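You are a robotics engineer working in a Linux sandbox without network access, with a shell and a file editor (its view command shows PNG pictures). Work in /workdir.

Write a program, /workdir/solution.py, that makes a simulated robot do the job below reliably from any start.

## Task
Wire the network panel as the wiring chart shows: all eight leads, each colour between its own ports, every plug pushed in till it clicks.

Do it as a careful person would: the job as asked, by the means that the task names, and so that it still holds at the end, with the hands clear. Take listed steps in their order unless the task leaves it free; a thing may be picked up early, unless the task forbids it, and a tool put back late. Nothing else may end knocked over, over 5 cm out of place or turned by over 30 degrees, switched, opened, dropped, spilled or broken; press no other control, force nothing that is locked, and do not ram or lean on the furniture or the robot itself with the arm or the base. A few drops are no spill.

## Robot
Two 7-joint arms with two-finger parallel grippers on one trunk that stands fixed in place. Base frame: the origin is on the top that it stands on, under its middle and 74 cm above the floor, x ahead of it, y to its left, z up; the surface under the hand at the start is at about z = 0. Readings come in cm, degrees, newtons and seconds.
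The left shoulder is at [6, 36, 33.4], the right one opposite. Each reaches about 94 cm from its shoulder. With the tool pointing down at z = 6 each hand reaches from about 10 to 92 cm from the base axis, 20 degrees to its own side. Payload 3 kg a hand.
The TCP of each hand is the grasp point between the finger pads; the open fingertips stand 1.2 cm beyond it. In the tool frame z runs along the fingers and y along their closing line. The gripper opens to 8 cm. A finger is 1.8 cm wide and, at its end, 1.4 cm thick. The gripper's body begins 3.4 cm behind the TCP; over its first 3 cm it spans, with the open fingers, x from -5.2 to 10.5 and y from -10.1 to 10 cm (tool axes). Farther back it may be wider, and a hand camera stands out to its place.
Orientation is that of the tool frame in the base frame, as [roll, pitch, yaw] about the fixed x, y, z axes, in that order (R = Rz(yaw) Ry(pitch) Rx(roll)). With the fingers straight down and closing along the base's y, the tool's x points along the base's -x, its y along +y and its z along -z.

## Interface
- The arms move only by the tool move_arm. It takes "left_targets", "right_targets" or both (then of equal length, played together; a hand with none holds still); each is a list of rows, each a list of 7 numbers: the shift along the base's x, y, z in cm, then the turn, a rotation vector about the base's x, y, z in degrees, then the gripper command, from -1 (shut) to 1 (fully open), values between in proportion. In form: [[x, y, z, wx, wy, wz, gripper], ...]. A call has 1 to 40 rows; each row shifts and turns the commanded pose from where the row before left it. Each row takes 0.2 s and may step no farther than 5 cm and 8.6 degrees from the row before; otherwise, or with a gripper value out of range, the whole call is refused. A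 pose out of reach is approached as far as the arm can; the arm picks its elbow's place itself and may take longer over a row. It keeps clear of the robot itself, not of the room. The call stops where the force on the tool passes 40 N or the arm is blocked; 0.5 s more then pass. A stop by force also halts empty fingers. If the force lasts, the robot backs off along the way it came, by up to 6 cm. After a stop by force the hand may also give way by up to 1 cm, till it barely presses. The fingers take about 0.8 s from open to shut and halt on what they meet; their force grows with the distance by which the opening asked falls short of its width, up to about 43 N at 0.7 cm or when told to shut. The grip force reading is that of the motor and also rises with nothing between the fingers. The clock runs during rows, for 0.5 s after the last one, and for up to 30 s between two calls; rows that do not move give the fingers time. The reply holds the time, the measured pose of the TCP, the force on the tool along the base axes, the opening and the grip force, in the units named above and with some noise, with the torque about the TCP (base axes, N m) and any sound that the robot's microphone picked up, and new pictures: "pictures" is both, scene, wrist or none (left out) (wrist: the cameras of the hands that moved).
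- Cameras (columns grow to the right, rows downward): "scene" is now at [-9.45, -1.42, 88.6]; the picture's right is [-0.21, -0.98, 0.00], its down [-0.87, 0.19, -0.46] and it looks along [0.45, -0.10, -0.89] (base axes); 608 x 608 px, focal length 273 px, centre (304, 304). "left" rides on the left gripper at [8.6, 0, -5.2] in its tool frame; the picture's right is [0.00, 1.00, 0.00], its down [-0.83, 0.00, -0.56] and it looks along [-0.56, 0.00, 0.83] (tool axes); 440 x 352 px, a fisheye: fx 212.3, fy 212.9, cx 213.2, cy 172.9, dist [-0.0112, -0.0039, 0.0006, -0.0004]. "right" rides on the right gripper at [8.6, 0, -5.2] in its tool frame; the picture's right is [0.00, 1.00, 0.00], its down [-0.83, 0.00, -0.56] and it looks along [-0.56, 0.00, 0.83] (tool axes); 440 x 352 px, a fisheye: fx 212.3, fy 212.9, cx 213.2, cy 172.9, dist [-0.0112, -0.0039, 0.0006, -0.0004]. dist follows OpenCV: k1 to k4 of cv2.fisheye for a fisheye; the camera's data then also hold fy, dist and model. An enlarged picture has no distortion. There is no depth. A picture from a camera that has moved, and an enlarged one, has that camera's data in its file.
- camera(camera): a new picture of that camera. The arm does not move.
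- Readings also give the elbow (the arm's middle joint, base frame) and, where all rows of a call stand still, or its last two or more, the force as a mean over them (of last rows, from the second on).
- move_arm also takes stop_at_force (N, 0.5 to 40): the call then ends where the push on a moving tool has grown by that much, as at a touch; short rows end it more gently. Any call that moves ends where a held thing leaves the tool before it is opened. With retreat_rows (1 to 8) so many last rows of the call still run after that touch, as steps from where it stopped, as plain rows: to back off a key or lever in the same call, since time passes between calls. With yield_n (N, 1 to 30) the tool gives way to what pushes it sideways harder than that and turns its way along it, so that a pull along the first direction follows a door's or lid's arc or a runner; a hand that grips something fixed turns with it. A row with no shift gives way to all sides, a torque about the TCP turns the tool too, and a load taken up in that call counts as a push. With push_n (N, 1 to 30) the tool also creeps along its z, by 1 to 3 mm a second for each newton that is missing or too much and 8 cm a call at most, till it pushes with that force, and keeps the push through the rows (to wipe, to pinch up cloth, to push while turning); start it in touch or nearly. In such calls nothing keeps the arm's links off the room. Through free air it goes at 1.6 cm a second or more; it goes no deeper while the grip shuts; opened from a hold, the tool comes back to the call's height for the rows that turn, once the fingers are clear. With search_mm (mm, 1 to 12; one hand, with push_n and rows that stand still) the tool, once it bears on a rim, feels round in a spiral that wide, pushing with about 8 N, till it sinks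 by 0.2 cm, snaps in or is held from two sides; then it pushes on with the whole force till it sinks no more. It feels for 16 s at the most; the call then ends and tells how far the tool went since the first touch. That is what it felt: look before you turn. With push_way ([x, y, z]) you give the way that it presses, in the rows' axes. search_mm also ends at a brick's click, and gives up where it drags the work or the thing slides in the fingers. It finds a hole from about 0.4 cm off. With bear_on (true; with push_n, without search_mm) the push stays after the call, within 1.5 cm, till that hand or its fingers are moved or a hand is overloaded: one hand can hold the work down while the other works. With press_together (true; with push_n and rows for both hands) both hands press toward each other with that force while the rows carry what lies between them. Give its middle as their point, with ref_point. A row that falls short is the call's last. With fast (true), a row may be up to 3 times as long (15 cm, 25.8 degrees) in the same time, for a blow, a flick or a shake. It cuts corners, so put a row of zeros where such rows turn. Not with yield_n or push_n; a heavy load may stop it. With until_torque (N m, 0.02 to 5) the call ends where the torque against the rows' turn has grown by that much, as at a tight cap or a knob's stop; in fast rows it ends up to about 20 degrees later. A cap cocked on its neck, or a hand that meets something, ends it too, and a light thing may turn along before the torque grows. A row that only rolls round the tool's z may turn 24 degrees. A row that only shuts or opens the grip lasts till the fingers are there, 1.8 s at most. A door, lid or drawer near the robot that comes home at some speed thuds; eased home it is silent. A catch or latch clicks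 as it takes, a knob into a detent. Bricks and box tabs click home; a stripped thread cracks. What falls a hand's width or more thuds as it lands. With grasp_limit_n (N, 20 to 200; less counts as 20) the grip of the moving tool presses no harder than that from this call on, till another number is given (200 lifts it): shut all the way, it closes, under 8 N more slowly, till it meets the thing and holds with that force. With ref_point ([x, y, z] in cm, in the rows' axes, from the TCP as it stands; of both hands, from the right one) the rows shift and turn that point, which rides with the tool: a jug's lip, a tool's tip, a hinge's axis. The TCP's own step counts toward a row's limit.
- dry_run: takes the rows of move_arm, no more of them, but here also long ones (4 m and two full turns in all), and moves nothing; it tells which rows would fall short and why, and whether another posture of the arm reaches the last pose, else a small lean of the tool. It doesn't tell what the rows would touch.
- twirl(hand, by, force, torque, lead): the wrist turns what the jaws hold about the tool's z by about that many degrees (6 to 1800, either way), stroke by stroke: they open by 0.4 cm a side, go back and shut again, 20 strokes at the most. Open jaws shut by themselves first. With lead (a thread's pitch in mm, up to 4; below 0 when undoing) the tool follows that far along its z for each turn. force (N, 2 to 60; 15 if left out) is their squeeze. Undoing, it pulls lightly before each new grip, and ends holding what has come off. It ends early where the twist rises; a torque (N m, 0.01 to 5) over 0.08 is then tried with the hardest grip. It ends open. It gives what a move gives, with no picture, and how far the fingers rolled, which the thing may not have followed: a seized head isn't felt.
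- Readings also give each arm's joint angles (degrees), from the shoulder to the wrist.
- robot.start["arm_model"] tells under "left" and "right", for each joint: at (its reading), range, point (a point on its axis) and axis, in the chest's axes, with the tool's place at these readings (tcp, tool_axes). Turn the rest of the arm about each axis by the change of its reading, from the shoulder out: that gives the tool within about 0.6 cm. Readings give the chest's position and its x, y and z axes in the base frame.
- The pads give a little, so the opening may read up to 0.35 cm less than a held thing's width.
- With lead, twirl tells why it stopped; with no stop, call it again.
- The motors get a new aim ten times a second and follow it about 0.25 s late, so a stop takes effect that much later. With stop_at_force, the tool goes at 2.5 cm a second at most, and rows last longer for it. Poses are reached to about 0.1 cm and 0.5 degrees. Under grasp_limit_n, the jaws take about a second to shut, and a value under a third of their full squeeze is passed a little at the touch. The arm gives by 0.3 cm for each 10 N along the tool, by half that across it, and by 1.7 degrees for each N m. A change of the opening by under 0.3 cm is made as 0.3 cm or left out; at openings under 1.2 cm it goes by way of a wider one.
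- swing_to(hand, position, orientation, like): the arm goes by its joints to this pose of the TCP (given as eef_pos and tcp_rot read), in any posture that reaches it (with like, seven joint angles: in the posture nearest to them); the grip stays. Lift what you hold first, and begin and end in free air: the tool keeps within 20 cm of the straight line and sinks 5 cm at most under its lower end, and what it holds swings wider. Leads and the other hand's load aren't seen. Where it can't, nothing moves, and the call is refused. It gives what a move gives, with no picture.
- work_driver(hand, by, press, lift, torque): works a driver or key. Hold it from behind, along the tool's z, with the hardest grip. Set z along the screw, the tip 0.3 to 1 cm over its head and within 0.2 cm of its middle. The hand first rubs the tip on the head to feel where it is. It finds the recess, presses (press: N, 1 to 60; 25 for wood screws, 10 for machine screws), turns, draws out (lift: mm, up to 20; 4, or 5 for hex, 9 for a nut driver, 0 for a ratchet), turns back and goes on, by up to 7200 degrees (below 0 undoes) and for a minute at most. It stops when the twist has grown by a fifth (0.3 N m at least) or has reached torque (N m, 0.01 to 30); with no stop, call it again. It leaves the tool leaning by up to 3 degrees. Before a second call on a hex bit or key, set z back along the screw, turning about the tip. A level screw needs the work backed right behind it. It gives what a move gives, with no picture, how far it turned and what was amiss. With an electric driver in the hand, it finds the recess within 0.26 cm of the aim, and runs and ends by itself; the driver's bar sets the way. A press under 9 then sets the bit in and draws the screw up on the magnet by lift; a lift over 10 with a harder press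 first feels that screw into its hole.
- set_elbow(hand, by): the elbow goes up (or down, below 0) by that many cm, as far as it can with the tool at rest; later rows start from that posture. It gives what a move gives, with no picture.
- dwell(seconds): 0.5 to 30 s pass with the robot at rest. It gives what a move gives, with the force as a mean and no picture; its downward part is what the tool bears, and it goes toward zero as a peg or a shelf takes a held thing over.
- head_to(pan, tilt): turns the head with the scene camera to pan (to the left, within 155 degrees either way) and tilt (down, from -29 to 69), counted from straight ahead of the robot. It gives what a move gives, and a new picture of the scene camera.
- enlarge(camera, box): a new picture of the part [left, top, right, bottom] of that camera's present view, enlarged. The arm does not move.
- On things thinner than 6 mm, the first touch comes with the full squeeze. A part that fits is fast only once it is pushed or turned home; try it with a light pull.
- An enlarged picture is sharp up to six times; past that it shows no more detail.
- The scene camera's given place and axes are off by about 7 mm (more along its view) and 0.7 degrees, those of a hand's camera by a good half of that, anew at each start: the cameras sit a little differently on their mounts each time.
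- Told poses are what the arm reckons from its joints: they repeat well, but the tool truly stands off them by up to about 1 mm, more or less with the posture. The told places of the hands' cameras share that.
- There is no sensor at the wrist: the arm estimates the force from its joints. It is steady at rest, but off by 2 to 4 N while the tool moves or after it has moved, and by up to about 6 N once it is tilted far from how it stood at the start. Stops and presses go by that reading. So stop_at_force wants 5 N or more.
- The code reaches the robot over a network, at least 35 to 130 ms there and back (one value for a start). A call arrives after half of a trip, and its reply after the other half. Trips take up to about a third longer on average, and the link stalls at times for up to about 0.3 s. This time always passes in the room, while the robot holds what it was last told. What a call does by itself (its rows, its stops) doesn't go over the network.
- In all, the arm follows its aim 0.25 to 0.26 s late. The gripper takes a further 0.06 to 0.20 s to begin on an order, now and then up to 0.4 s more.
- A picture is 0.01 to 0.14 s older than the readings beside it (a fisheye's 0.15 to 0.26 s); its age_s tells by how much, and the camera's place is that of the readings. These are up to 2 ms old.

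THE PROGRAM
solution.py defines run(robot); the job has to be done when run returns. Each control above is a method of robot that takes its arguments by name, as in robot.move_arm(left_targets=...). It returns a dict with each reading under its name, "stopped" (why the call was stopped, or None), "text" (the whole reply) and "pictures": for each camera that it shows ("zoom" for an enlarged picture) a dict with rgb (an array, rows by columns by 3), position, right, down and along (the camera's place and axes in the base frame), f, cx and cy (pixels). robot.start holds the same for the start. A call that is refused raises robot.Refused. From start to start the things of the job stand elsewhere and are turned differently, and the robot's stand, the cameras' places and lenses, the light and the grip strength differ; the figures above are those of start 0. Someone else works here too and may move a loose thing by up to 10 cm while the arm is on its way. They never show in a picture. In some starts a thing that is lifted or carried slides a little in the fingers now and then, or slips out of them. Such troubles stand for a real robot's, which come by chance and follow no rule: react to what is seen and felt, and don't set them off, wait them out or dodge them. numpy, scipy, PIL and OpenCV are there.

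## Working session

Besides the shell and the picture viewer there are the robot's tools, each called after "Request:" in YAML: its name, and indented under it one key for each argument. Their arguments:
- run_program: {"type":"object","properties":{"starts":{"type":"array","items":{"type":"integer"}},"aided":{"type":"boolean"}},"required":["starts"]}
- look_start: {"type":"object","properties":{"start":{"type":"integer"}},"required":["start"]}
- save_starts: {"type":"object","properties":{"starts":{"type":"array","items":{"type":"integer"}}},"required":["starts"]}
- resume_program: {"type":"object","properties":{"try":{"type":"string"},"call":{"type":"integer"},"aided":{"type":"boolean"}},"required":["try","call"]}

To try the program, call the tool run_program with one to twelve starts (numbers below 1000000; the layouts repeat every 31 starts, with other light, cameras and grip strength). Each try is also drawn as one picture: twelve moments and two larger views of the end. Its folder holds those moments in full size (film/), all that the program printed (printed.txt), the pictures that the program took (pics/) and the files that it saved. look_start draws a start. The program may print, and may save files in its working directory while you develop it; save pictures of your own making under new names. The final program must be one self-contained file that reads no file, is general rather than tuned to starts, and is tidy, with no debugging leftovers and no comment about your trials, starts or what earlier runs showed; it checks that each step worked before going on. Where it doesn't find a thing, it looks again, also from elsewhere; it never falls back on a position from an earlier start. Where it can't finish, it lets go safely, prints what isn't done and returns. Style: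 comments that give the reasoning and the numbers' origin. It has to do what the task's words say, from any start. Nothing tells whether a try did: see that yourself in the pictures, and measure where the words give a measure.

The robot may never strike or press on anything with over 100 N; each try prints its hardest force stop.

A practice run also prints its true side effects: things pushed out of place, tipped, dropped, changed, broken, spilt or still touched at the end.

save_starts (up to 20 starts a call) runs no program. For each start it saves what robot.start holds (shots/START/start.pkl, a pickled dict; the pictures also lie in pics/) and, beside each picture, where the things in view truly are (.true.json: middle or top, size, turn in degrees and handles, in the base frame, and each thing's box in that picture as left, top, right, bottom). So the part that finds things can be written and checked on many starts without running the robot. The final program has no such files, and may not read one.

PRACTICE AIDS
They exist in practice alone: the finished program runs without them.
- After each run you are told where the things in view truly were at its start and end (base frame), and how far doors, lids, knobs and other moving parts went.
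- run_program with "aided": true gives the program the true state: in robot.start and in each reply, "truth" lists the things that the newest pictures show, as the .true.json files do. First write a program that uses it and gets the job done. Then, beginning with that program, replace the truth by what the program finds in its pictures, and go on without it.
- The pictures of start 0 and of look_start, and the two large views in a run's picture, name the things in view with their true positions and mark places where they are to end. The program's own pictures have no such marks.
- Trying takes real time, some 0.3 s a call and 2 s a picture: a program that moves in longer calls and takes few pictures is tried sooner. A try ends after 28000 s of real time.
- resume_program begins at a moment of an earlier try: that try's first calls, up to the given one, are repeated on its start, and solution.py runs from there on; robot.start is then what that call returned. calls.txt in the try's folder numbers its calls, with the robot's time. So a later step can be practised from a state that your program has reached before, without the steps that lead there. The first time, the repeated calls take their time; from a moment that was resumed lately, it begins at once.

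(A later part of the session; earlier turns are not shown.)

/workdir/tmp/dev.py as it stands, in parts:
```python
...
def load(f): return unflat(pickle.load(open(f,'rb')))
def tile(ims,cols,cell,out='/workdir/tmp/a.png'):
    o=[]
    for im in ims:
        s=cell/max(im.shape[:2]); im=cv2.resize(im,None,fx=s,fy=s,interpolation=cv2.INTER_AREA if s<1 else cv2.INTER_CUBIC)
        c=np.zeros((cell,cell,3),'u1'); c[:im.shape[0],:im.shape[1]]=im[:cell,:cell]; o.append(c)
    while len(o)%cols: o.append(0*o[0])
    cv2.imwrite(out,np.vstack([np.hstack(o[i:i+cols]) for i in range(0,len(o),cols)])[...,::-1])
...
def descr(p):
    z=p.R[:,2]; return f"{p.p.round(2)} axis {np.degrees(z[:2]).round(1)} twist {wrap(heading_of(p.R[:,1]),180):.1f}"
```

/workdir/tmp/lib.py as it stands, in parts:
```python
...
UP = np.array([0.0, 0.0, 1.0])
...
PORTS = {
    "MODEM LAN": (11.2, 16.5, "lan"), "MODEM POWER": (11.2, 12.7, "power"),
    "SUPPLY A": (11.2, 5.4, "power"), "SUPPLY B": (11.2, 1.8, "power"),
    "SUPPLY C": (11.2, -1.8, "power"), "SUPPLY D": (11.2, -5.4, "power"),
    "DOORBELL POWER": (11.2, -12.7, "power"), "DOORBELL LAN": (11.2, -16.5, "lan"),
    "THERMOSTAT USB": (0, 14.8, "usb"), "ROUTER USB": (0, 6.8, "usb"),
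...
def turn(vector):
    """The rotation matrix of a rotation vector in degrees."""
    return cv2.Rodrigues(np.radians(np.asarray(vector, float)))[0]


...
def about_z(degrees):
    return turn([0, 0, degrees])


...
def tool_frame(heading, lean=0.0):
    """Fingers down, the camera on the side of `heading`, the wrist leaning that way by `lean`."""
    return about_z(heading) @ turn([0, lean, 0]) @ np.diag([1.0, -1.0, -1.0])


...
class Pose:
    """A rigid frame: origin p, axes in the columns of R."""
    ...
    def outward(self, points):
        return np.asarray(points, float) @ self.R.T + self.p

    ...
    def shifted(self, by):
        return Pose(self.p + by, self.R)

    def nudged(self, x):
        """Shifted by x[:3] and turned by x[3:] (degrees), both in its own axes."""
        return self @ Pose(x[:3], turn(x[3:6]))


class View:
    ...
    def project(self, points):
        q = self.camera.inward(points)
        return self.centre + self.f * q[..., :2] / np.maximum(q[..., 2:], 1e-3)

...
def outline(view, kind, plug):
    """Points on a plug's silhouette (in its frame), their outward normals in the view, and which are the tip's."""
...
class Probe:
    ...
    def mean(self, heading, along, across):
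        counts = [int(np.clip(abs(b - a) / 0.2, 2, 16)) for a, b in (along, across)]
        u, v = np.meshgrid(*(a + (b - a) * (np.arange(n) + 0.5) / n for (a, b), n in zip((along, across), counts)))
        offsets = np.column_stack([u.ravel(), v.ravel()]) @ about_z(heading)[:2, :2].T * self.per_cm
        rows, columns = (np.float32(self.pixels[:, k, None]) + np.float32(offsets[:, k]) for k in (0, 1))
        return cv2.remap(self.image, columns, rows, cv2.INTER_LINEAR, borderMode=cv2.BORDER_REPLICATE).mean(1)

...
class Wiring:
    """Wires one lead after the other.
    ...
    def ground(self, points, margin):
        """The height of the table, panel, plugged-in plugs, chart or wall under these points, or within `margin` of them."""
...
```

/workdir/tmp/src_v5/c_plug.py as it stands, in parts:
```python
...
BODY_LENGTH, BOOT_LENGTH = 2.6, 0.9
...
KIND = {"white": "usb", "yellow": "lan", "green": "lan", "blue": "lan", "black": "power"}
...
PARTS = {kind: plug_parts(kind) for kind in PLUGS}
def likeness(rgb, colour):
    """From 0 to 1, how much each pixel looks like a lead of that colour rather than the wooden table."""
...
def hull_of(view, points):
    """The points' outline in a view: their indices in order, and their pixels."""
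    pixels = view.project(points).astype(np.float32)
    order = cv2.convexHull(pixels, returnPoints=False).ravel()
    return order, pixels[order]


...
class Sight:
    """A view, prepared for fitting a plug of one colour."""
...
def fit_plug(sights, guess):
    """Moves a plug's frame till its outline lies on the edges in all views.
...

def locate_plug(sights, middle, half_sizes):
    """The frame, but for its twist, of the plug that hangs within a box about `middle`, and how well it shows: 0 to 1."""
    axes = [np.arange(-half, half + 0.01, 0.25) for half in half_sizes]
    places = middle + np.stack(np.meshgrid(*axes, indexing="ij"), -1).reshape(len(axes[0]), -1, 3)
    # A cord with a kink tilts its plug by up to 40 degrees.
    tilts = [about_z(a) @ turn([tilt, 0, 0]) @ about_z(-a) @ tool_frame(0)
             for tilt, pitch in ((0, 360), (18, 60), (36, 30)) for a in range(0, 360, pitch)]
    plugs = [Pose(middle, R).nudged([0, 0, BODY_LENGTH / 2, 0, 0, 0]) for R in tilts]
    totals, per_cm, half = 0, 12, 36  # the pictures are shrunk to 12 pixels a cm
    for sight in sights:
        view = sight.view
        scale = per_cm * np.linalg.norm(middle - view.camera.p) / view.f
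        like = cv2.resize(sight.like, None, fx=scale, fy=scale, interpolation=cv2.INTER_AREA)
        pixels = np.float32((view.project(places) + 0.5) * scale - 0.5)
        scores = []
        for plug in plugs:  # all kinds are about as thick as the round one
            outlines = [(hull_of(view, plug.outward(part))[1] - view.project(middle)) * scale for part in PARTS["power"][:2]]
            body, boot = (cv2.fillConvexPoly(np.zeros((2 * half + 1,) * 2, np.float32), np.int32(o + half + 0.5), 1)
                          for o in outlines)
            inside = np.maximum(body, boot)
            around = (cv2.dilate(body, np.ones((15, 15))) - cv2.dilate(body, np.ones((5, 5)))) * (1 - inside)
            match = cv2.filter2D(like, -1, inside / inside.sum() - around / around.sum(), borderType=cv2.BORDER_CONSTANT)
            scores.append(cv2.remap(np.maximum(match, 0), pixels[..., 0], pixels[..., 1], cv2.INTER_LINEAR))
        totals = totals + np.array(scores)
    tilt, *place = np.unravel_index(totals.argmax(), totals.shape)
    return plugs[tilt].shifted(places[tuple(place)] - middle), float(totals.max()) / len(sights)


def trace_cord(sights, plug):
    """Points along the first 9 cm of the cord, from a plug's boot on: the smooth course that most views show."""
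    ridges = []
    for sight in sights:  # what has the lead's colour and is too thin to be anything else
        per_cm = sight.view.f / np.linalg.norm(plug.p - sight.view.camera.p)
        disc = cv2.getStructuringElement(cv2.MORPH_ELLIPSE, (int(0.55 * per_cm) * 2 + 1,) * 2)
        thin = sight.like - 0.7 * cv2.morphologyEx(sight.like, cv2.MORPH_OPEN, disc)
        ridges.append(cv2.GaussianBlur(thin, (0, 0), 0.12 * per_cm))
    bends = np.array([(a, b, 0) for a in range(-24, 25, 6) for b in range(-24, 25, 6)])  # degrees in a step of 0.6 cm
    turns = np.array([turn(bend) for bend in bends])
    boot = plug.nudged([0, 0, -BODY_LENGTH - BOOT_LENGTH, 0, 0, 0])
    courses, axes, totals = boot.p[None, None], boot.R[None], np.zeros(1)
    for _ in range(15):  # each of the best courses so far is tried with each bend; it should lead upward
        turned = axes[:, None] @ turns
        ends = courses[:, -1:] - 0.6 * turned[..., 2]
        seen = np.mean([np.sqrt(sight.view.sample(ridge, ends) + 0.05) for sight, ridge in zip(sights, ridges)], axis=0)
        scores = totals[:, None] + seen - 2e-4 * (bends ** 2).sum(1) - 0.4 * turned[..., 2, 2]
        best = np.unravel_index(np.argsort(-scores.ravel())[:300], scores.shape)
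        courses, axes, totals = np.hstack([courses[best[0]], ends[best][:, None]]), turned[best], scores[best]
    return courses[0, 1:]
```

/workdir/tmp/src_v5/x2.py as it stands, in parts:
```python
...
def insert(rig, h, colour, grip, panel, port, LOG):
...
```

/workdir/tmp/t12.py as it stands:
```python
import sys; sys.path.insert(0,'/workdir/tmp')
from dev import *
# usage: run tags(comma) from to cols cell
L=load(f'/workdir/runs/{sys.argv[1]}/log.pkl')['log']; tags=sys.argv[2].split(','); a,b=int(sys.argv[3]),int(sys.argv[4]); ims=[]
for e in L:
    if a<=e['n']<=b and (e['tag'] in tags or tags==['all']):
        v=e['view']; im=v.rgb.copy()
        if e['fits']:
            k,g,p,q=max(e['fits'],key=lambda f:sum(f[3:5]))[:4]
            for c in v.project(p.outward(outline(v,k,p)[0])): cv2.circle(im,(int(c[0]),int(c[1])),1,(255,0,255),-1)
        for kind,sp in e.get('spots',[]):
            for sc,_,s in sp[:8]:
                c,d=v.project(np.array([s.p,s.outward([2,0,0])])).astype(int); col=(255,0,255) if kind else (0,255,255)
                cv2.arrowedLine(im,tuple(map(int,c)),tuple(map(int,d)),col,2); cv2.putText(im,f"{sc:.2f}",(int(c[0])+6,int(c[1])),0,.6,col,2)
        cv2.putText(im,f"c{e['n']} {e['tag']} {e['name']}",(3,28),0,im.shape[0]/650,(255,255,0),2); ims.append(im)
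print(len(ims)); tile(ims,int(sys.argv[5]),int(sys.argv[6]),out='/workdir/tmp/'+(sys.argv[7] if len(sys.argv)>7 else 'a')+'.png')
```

View /workdir/tmp/a.png

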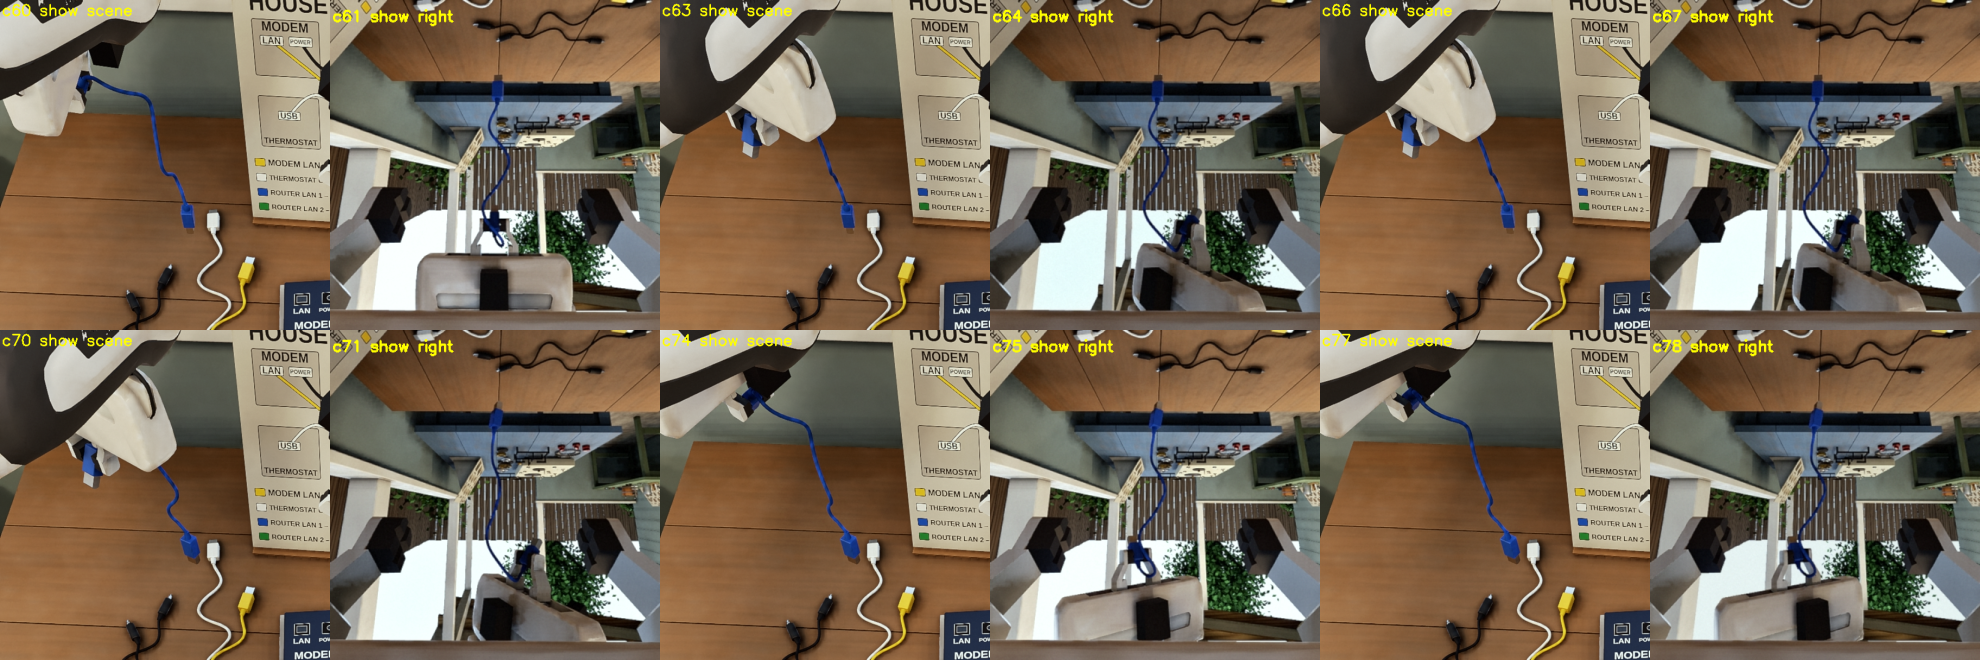

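```bash
cd /workdir
cat > tmp/t40.py <<'EOF'
import sys; sys.path.insert(0,'/workdir/tmp')
from dev import *
# collect all see_hanging triples
out=[]
for d in sorted(glob.glob('/workdir/runs/02[3-6]*')+glob.glob('/workdir/runs/02[89]*')+glob.glob('/workdir/runs/03*')):
    try: D=load(d+'/log.pkl')
    except Exception as e: print(d,e); continue
    L=[e for e in D['log'] if e['tag']=='see_hanging']; cur=[]
    for e in L:
        cur.append(e)
        if 'located' in e:
            best=max(e['fits'],key=lambda f:f[3]+f[4])
            out.append(dict(run=d[14:],n=e['n'],hand=e['name'],colour=e['colour'],views=[x['view'] for x in cur[-3:]],middle=e['point']-2*UP,located=e['located'],plug=best[2],body=best[3],tip=best[4],moved=best[5],ok='plug' in e,state=D['state'])); cur=[]
pickle.dump(out,open('/workdir/tmp/hangs.pkl','wb'))
print(len(out), sum(o['body']>.5 for o in out))
from collections import Counter
print(Counter((o['run'],o['colour'],o['hand']) for o in out if o['body']<.5))
EOF
python tmp/t40.py; python tmp/t12.py 026_start100 see_hanging 410 432 9 215 a >/dev/null;  python tmp/t12.py 026_start100 see_hanging 598 621 9 215 b; python tmp/t12.py 026_start98 see_hanging 455 476 9 215 c; python - <<'EOF'
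import cv2,numpy as np
cv2.imwrite('/workdir/tmp/a.png',np.vstack([cv2.imread(f'/workdir/tmp/{k}.png')[:215] for k in 'abc']))
EOF
```

```text
386 319
Counter({('026_start100', 'black', 'left'): 36, ('026_start98', 'black', 'left'): 15, ('025_start93', 'black', 'left'): 4, ('024_start76', 'black', 'left'): 3, ('024_start76', 'green', 'left'): 2, ('025_start106', 'black', 'left'): 2, ('025_start110', 'yellow', 'left'): 2, ('023_start68', 'black', 'left'): 1, ('024_start76', 'yellow', 'left'): 1, ('026_start100', 'green', 'left'): 1})
9
9
```

View /workdir/tmp/a.png

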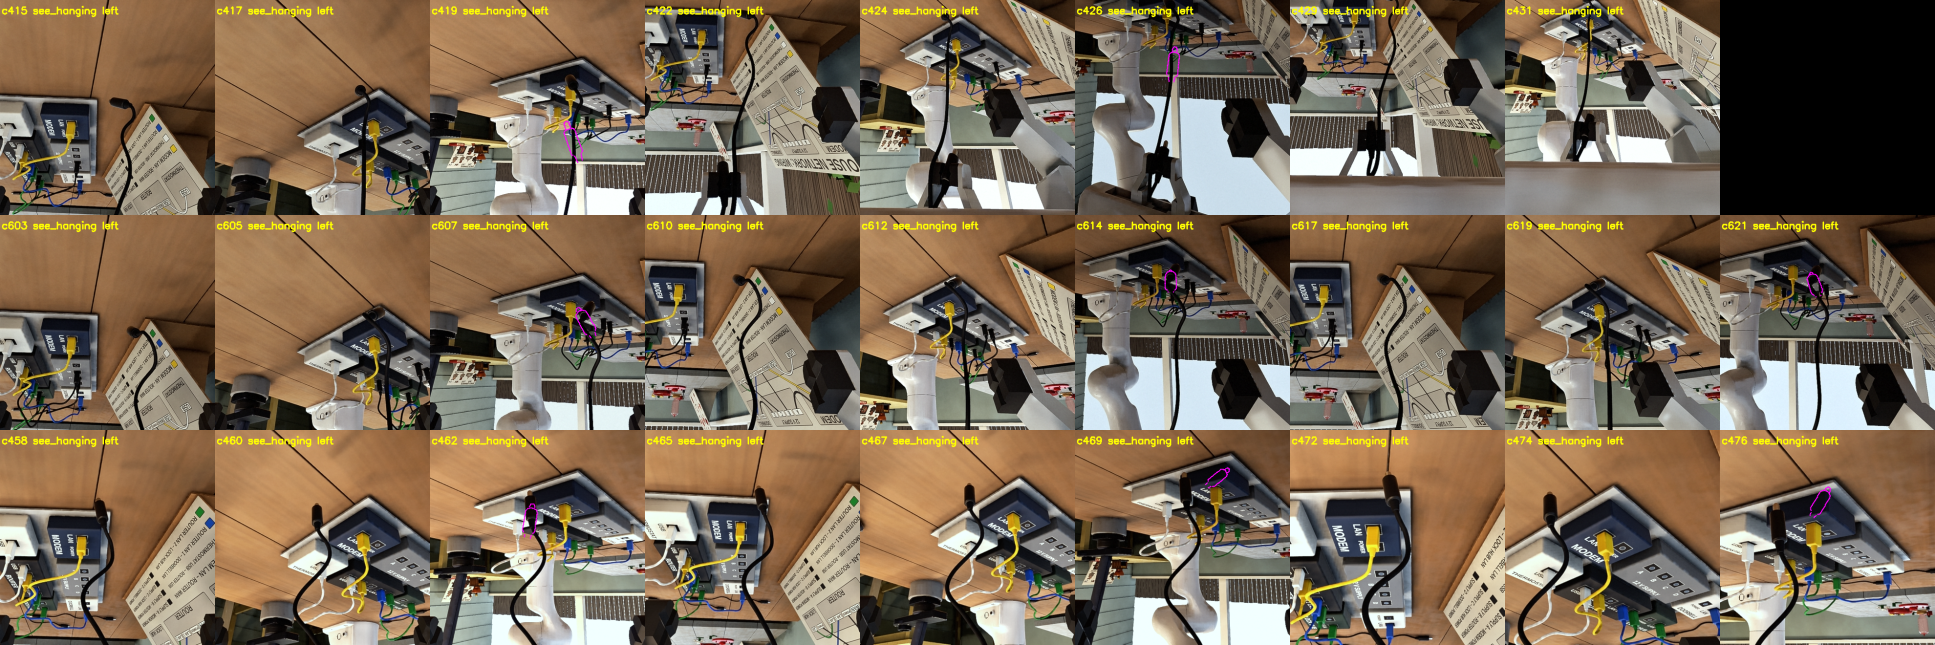

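```bash
cd /workdir; python - <<'EOF'
import re
s=open('src/c_plug.py').read()
a=s.index('def locate_plug'); b=s.index('def trace_cord')
new='''def locate_plugs(sights, places, allowed):
    """Yields the frames, but for their twist, that a hanging plug may have at the allowed places of a grid; likeliest first."""
    middle = places.mean((0, 1))
    # A cord with a kink can hold its plug almost level, but mostly it hangs plumb.
    tilts = [(tilt, a) for tilt, pitch in ((0, 360), (18, 60), (36, 30), (56, 30), (76, 30)) for a in range(0, 360, pitch)]
    plugs = [Pose(middle, about_z(a) @ turn([tilt, 0, 0]) @ about_z(-a) @ tool_frame(0)).nudged([0, 0, BODY_LENGTH / 2, 0, 0, 0])
             for tilt, a in tilts]
    totals, per_cm, half = 0, 12, 36  # the pictures are shrunk to 12 pixels a cm
    for sight in sights:
        view = sight.view
        scale = per_cm * np.linalg.norm(middle - view.camera.p) / view.f
        like = cv2.resize(sight.like, None, fx=scale, fy=scale, interpolation=cv2.INTER_AREA)
        pixels = np.float32((view.project(places) + 0.5) * scale - 0.5)
        scores = []
        for plug in plugs:  # all kinds are about as thick as the round one
            outlines = [(hull_of(view, plug.outward(part))[1] - view.project(middle)) * scale for part in PARTS["power"][:2]]
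            body, boot = (cv2.fillConvexPoly(np.zeros((2 * half + 1,) * 2, np.float32), np.int32(o + half + 0.5), 1)
                          for o in outlines)
            inside = np.maximum(body, boot)
            around = (cv2.dilate(body, np.ones((15, 15))) - cv2.dilate(body, np.ones((5, 5)))) * (1 - inside)
            match = cv2.filter2D(like, -1, inside / inside.sum() - around / around.sum(), borderType=cv2.BORDER_CONSTANT)
            scores.append(cv2.remap(np.maximum(match, 0), pixels[..., 0], pixels[..., 1], cv2.INTER_LINEAR))
        totals = totals + np.array(scores) / len(sights)
    totals = totals * (1 - np.array(tilts)[:, :1, None] / TILT_COST)
    best = totals.max(0) * allowed
    while best.max() > 0.2:
        i, j = np.unravel_index(best.argmax(), best.shape)
        yield plugs[totals[:, i, j].argmax()].shifted(places[i, j] - middle), float(best.max())
        best[np.linalg.norm(places - places[i, j], axis=2) < 1.5] = 0


TILT_COST = 600


'''
open('src/c_plug.py','w').write(s[:a]+new+s[b:])
EOF
cat > tmp/t41.py <<'EOF'
import sys,time,itertools; sys.path.insert(0,'/workdir/tmp')
from dev import *
cv2.setNumThreads(1)
H=pickle.load(open('/workdir/tmp/hangs.pkl','rb'))
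variant=sys.argv[1]
def sights_of(o):
    ss=[Sight(v,o['colour'],KIND[o['colour']]) for v in o['views']]
    if o['colour']=='black' and variant!='old':
        lo,hi={'a':(0.8,0.45),'b':(0.7,0.35),'c':(0.9,0.6)}[variant[0]]
        for s in ss:
            grey=s.tone.mean(2); s.like=(0.3+0.7*likeness(s.view.rgb,'black'))*np.clip((lo-grey/np.percentile(grey,65))/hi,0,1)
    return ss
w=Wiring.__new__(Wiring); res=[]; t=time.time()
for k,o in enumerate(H):
    if o['colour']!='black' and 'all' not in sys.argv: continue
    if o['hand']!='left' and 'all' not in sys.argv: continue
    w.__dict__.update(o['state']); w.seated=set(PORTS)
    ss=sights_of(o)
    axes=[np.arange(-h,h+.01,.25) for h in (7,7,6)]
    places=o['middle']+np.stack(np.meshgrid(*axes,indexing='ij'),-1).reshape(len(axes[0]),-1,3)
    allowed=places[...,2]>w.ground(places,1.0)+2
    got=None; tried=[]
    for r,(loc,sc) in enumerate(itertools.islice(locate_plugs(ss,places,allowed),6)):
        fits=[fit_plug(ss,loc.nudged([0,0,0,0,0,tw])) for tw in ((0,) if ss[0].kind=='power' else range(0,180,30))]
        f=max(fits,key=lambda f:f[1]+f[2]); tried.append((sc,*f))
        if f[1]>.5: break
    res.append((k,tried))
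pickle.dump(res,open(f'/workdir/tmp/res_{variant}.pkl','wb'))
ok=[len(t) for k,t in res if t and t[-1][2]>.5]
print(variant,'n',len(res),'old ok',sum(H[k]['body']>.5 for k,t in res),'new ok',len(ok),'ranks',np.bincount(ok),'body',np.mean([t[-1][2] for k,t in res if t and t[-1][2]>.5]).round(3),'lost',[(k,H[k]['run'],H[k]['n']) for k,t in res if H[k]['body']>.5 and not(t and t[-1][2]>.5)],round(time.time()-t))
print(' fails',[(H[k]['run'][-5:],H[k]['n'],round(max([0]+[x[2] for x in t]),2)) for k,t in res if not(t and t[-1][2]>.5)])
EOF
(python tmp/t41.py old & python tmp/t41.py a; wait; python tmp/t41.py b & python tmp/t41.py c; wait)
```

```text
old n 129 old ok 68 new ok 86 ranks [ 0 71 11  1  1  0  2] body 0.73 lost [] 72
 fails [('art68', 477, 0.5), ('art76', 560, 0.49), ('art76', 567, 0.5), ('art76', 574, 0.41), ('art93', 454, 0.45), ('art93', 461, 0.35), ('rt100', 426, 0.22), ('rt100', 433, 0.21), ('rt100', 471, 0.3), ('rt100', 485, 0.27), ('rt100', 505, 0.29), ('rt100', 512, 0.33), ('rt100', 607, 0.25), ('rt100', 614, 0.22), ('rt100', 621, 0.31), ('rt100', 636, 0.28), ('rt100', 643, 0.28), ('rt100', 650, 0.49), ('rt100', 662, 0.23), ('rt100', 669, 0.48), ('rt100', 676, 0.27), ('rt100', 688, 0.24), ('rt100', 695, 0.3), ('rt100', 702, 0.32), ('rt100', 752, 0.29), ('rt100', 759, 0.48), ('rt100', 766, 0.24), ('rt100', 778, 0.23), ('rt100', 785, 0.3), ('rt100', 792, 0.41), ('rt100', 811, 0.48), ('rt100', 818, 0.48), ('rt100', 837, 0.3), ('rt100', 844, 0.37), ('art98', 476, 0.23), ('art98', 489, 0.23), ('art98', 496, 0.22), ('art98', 503, 0.25), ('art98', 516, 0.26), ('art98', 690, 0.17), ('art98', 697, 0.34), ('art98', 704, 0.25), ('art98', 730, 0.24)]
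a n 129 old ok 68 new ok 86 ranks [ 0 76  7  2  1] body 0.731 lost [] 74
 fails [('art76', 560, 0.49), ('art76', 574, 0.48), ('art93', 447, 0.29), ('art93', 461, 0.5), ('rt100', 426, 0.22), ('rt100', 433, 0.21), ('rt100', 452, 0.45), ('rt100', 471, 0.32), ('rt100', 478, 0.46), ('rt100', 485, 0.28), ('rt100', 498, 0.33), ('rt100', 505, 0.26), ('rt100', 512, 0.18), ('rt100', 607, 0.27), ('rt100', 614, 0.23), ('rt100', 621, 0.4), ('rt100', 636, 0.27), ('rt100', 643, 0.23), ('rt100', 650, 0.49), ('rt100', 662, 0.28), ('rt100', 676, 0.28), ('rt100', 688, 0.23), ('rt100', 695, 0.38), ('rt100', 702, 0.28), ('rt100', 752, 0.24), ('rt100', 759, 0.46), ('rt100', 766, 0.22), ('rt100', 778, 0.22), ('rt100', 785, 0.45), ('rt100', 792, 0.42), ('rt100', 804, 0.31), ('rt100', 811, 0.46), ('rt100', 818, 0.47), ('rt100', 837, 0.25), ('rt100', 844, 0.36), ('art98', 476, 0.23), ('art98', 489, 0.23), ('art98', 496, 0.2), ('art98', 516, 0.29), ('art98', 690, 0.18), ('art98', 697, 0.35), ('art98', 704, 0.44), ('art98', 730, 0.32)]
b n 129 old ok 68 new ok 90 ranks [ 0 80  6  1  2  0  1] body 0.726 lost [] 74
 fails [('art93', 447, 0.31), ('rt100', 426, 0.2), ('rt100', 433, 0.2), ('rt100', 445, 0.39), ('rt100', 452, 0.47), ('rt100', 471, 0.5), ('rt100', 478, 0.49), ('rt100', 485, 0.29), ('rt100', 498, 0.29), ('rt100', 505, 0.25), ('rt100', 512, 0.16), ('rt100', 607, 0.27), ('rt100', 614, 0.26), ('rt100', 621, 0.39), ('rt100', 636, 0.26), ('rt100', 643, 0.29), ('rt100', 650, 0.48), ('rt100', 662, 0.29), ('rt100', 669, 0.46), ('rt100', 676, 0.29), ('rt100', 688, 0.24), ('rt100', 695, 0.33), ('rt100', 702, 0.28), ('rt100', 759, 0.39), ('rt100', 766, 0.24), ('rt100', 778, 0.22), ('rt100', 785, 0.41), ('rt100', 792, 0.44), ('rt100', 804, 0.31), ('rt100', 811, 0.46), ('rt100', 818, 0.37), ('rt100', 837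, 0.36), ('rt100', 844, 0.35), ('art98', 476, 0.28), ('art98', 516, 0.27), ('art98', 690, 0.2), ('art98', 697, 0.34), ('art98', 704, 0.41), ('art98', 730, 0.34)]
c n 129 old ok 68 new ok 86 ranks [ 0 78  5  2  0  0  1] body 0.726 lost [] 75
 fails [('art68', 477, 0.49), ('art76', 574, 0.44), ('art93', 461, 0.49), ('rt100', 426, 0.23), ('rt100', 433, 0.21), ('rt100', 445, 0.46), ('rt100', 452, 0.45), ('rt100', 471, 0.32), ('rt100', 485, 0.29), ('rt100', 498, 0.35), ('rt100', 505, 0.22), ('rt100', 512, 0.33), ('rt100', 607, 0.26), ('rt100', 614, 0.26), ('rt100', 621, 0.3), ('rt100', 636, 0.25), ('rt100', 643, 0.24), ('rt100', 650, 0.35), ('rt100', 662, 0.22), ('rt100', 676, 0.3), ('rt100', 688, 0.26), ('rt100', 695, 0.29), ('rt100', 702, 0.44), ('rt100', 752, 0.25), ('rt100', 759, 0.32), ('rt100', 766, 0.21), ('rt100', 778, 0.24), ('rt100', 785, 0.43), ('rt100', 792, 0.41), ('rt100', 804, 0.27), ('rt100', 811, 0.45), ('rt100', 818, 0.36), ('rt100', 837, 0.25), ('rt100', 844, 0.34), ('art98', 476, 0.23), ('art98', 489, 0.21), ('art98', 496, 0.18), ('art98', 503, 0.47), ('art98', 516, 0.31), ('art98', 690, 0.19), ('art98', 697, 0.33), ('art98', 704, 0.37), ('art98', 730, 0.27)]
```

```bash
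cd /workdir; cat > tmp/t42.py <<'EOF'
import sys; sys.path.insert(0,'/workdir/tmp')
from dev import *
H=pickle.load(open('/workdir/tmp/hangs.pkl','rb')); res=dict(pickle.load(open(f'/workdir/tmp/res_{sys.argv[1]}.pkl','rb'))); ims=[]
for a in sys.argv[2:]:
    run,n=a.split(':'); k=next(k for k,o in enumerate(H) if o['run'].endswith(run) and o['n']==int(n)); o=H[k]
    for v in o['views']:
        im=np.uint8(255*(v.rgb/255)**.7)
        for r,t in enumerate(res[k][:4]):
            col=[(255,0,255),(0,255,255),(0,255,0),(255,255,0)][r]
            for c in v.project(t[1].outward(outline(v,'power',t[1])[0])): cv2.circle(im,(int(c[0]),int(c[1])),0,col,-1)
        c=v.project(o['middle']+UP).astype(int); h=im.shape[0]//4
        im=cv2.getRectSubPix(im,(2*h,2*h),tuple(map(float,c)))
        cv2.putText(im,a,(3,18),0,.5,(255,255,0),1); ims.append(im)
    print(a,v.rgb.shape,(o['middle']-o['state']['stage']).round(1),[(round(t[0],2),round(t[2],2),round(t[4],2),descr(t[1].shifted(-o['middle']))) for t in res[k][:2]])
tile(ims,6,320)
EOF
python tmp/t42.py b 98:690 98:516 93:447 100:607 100:752 100:445
```

```text
98:690 (440, 440, 3) [ 2.  -0.1  6.6] [(0.37, 0.17, 0.14, '[-0.21 -7.92 -5.87] axis [ 46.6 -24.2] twist 75.4'), (0.36, 0.15, 0.11, '[-4.41 -7.98 -5.61] axis [-15.2 -36.4] twist -79.3')]
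98:516 (440, 440, 3) [ 2.3 -1.3  8. ] [(0.36, 0.16, 0.03, '[-5.55 -6.52 -6.66] axis [-26.1 -39.1] twist -84.8'), (0.35, 0.19, 0.04, '[-0.28 -1.72 -1.13] axis [  2.7 -44. ] twist 88.3')]
93:447 (440, 440, 3) [-2.6 -0.1 11.3] [(0.37, 0.17, 0.03, '[-4.86  0.96  3.46] axis [-32.9 -36.8] twist 75.3'), (0.35, 0.2, 0.04, '[-6.69  0.48  2.98] axis [-51.5 -18.5] twist -81.4')]
100:607 (440, 440, 3) [ 0. -0.  9.] [(0.41, 0.27, 0.04, '[ 3.74 -3.66  0.63] axis [-14.7 -40. ] twist -73.9'), (0.35, 0.19, 0.05, '[ 3.73 -4.02  0.29] axis [ -9.3 -39.2] twist -85.8')]
100:752 (440, 440, 3) [ 0.   0.6 10.3] [(0.43, 0.26, 0.06, '[ 3.88 -4.16  0.36] axis [ -6.2 -38.4] twist 80.8'), (0.36, 0.53, 0.03, '[ 3.94 -5.46 -1.05] axis [  1.9 -38.5] twist -69.5')]
100:445 (440, 440, 3) [-2.6 -0.1 11.3] [(0.37, 0.2, 0.04, '[ 1.71 -5.31 -1.17] axis [-26.3 -50.6] twist -35.4'), (0.35, 0.39, 0.06, '[ 2.49 -3.71 -1.58] axis [-21.8 -38.5] twist -89.0')]
```

View /workdir/tmp/a.png

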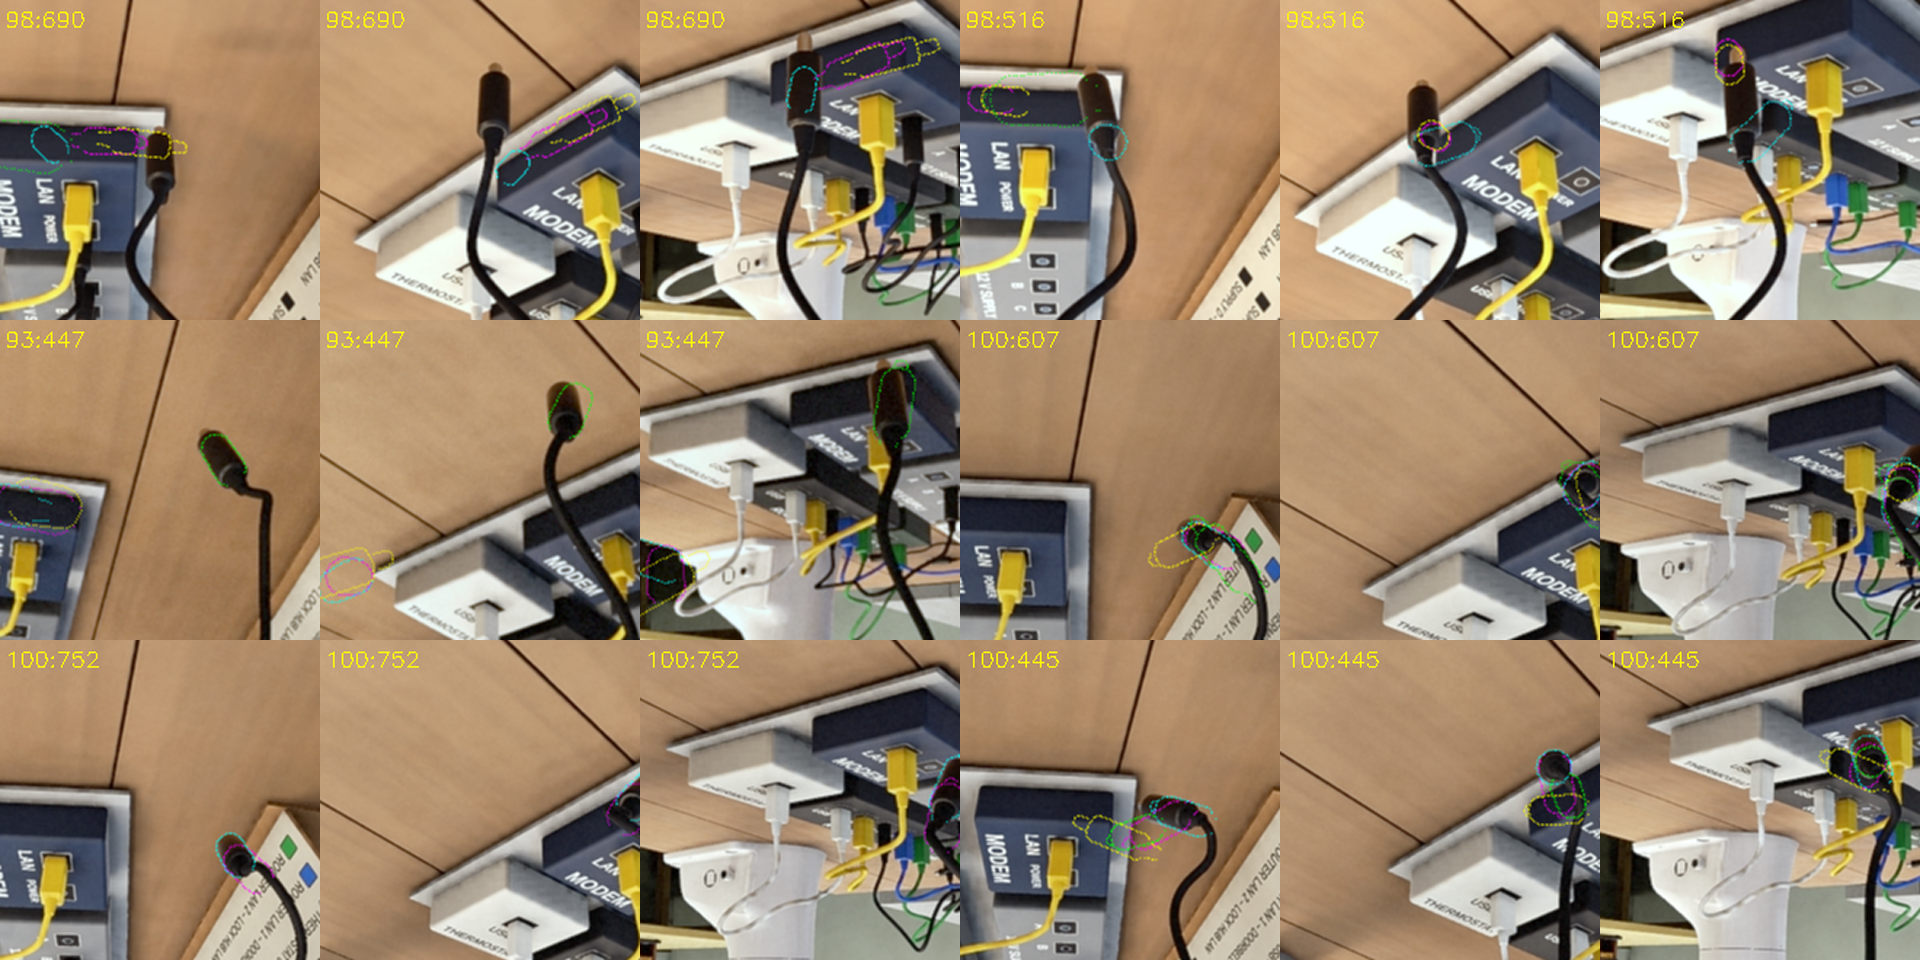

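```bash
cd /workdir; python - <<'EOF'
s=open('src/c_plug.py').read()
s=s.replace('def locate_plugs(sights, places, allowed):','def locate_plugs(sights, places, odds):').replace('best = totals.max(0) * allowed','best = totals.max(0) * odds')
open('src/c_plug.py','w').write(s)
s=open('tmp/t41.py').read()
a=s.index("        lo,hi="); b=s.index("    return ss")
s=s[:a]+'''        lo,hi,floor,blue=map(float,variant.split('_'))
        for s in ss:
            grey=s.tone.mean(2); r,g,b=(s.tone**2*255).transpose(2,0,1)
            s.like=(floor+(1-floor)*likeness(s.view.rgb,'black'))*np.clip((lo-grey/np.percentile(grey,65))/hi,0,1)*np.clip((blue-(b-r)/(r+g+b+25))/0.08,0,1)
'''+s[b:]
s=s.replace("""    axes=[np.arange(-h,h+.01,.25) for h in (7,7,6)]
    places=o['middle']+""","""    if k==0 or H[k-1]['body']>.5 or o['n']-H[k-1]['n']!=7: first=o['middle']
    axes=[np.arange(a,b+.01,.25) for a,b in ((-7,7),(-7,7),(-4,6))]
    places=first+""").replace("allowed=places[...,2]>w.ground(places,1.0)+2","allowed=np.exp(-(((places-first)[...,:2]/11)**2).sum(-1))")
s=s.replace("        if f[1]>.5: break","        if f[1]>.5: break").replace("    w.__dict__","    if k and H[k-1]['body']<.5 and o['n']-H[k-1]['n']==7 and np.linalg.norm(o['middle']-first)>5: continue\n    w.__dict__")
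open('tmp/t41.py','w').write(s)
EOF
(python tmp/t41.py old & python tmp/t41.py 0.7_0.35_1_0.12; wait; python tmp/t41.py 0.8_0.3_1_0.12 & python tmp/t41.py 0.8_0.3_0.7_0.1; wait;  python tmp/t41.py 0.8_0.45_1_0.08 & python tmp/t41.py 0.9_0.4_1_0.1; wait)
```

```text
old n 104 old ok 68 new ok 86 ranks [ 0 75  6  0  1  3  1] body 0.728 lost [] 54
 fails [('art68', 477, 0.49), ('art76', 560, 0.49), ('art93', 454, 0.3), ('art93', 461, 0.3), ('rt100', 471, 0.3), ('rt100', 478, 0.31), ('rt100', 498, 0.3), ('rt100', 607, 0.23), ('rt100', 662, 0.24), ('rt100', 695, 0.29), ('rt100', 702, 0.49), ('rt100', 752, 0.26), ('rt100', 778, 0.23), ('rt100', 804, 0.25), ('art98', 489, 0.42), ('art98', 496, 0.31), ('art98', 516, 0.27), ('art98', 690, 0.23)]
0.7_0.35_1_0.12 n 104 old ok 68 new ok 100 ranks [ 0 97  3] body 0.72 lost [] 54
 fails [('rt100', 607, 0.45), ('rt100', 695, 0.47), ('rt100', 778, 0.32), ('art98', 690, 0.48)]
0.8_0.3_0.7_0.1 n 104 old ok 68 new ok 99 ranks [ 0 97  2] body 0.719 lost [] 53
 fails [('art76', 560, 0.43), ('rt100', 607, 0.46), ('rt100', 695, 0.49), ('rt100', 778, 0.33), ('art98', 690, 0.47)]
0.8_0.3_1_0.12 n 104 old ok 68 new ok 100 ranks [ 0 99  1] body 0.718 lost [] 54
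 fails [('art76', 560, 0.44), ('rt100', 607, 0.48), ('rt100', 778, 0.31), ('art98', 690, 0.49)]
0.9_0.4_1_0.1 n 104 old ok 68 new ok 100 ranks [ 0 99  1] body 0.719 lost [] 50
 fails [('art76', 560, 0.45), ('rt100', 607, 0.48), ('rt100', 778, 0.38), ('art98', 690, 0.49)]
0.8_0.45_1_0.08 n 104 old ok 68 new ok 100 ranks [ 0 98  1  1] body 0.72 lost [(209, '025_start107', 602)] 50
 fails [('rt107', 602, 0.43), ('rt100', 607, 0.46), ('rt100', 778, 0.33), ('art98', 690, 0.49)]
```

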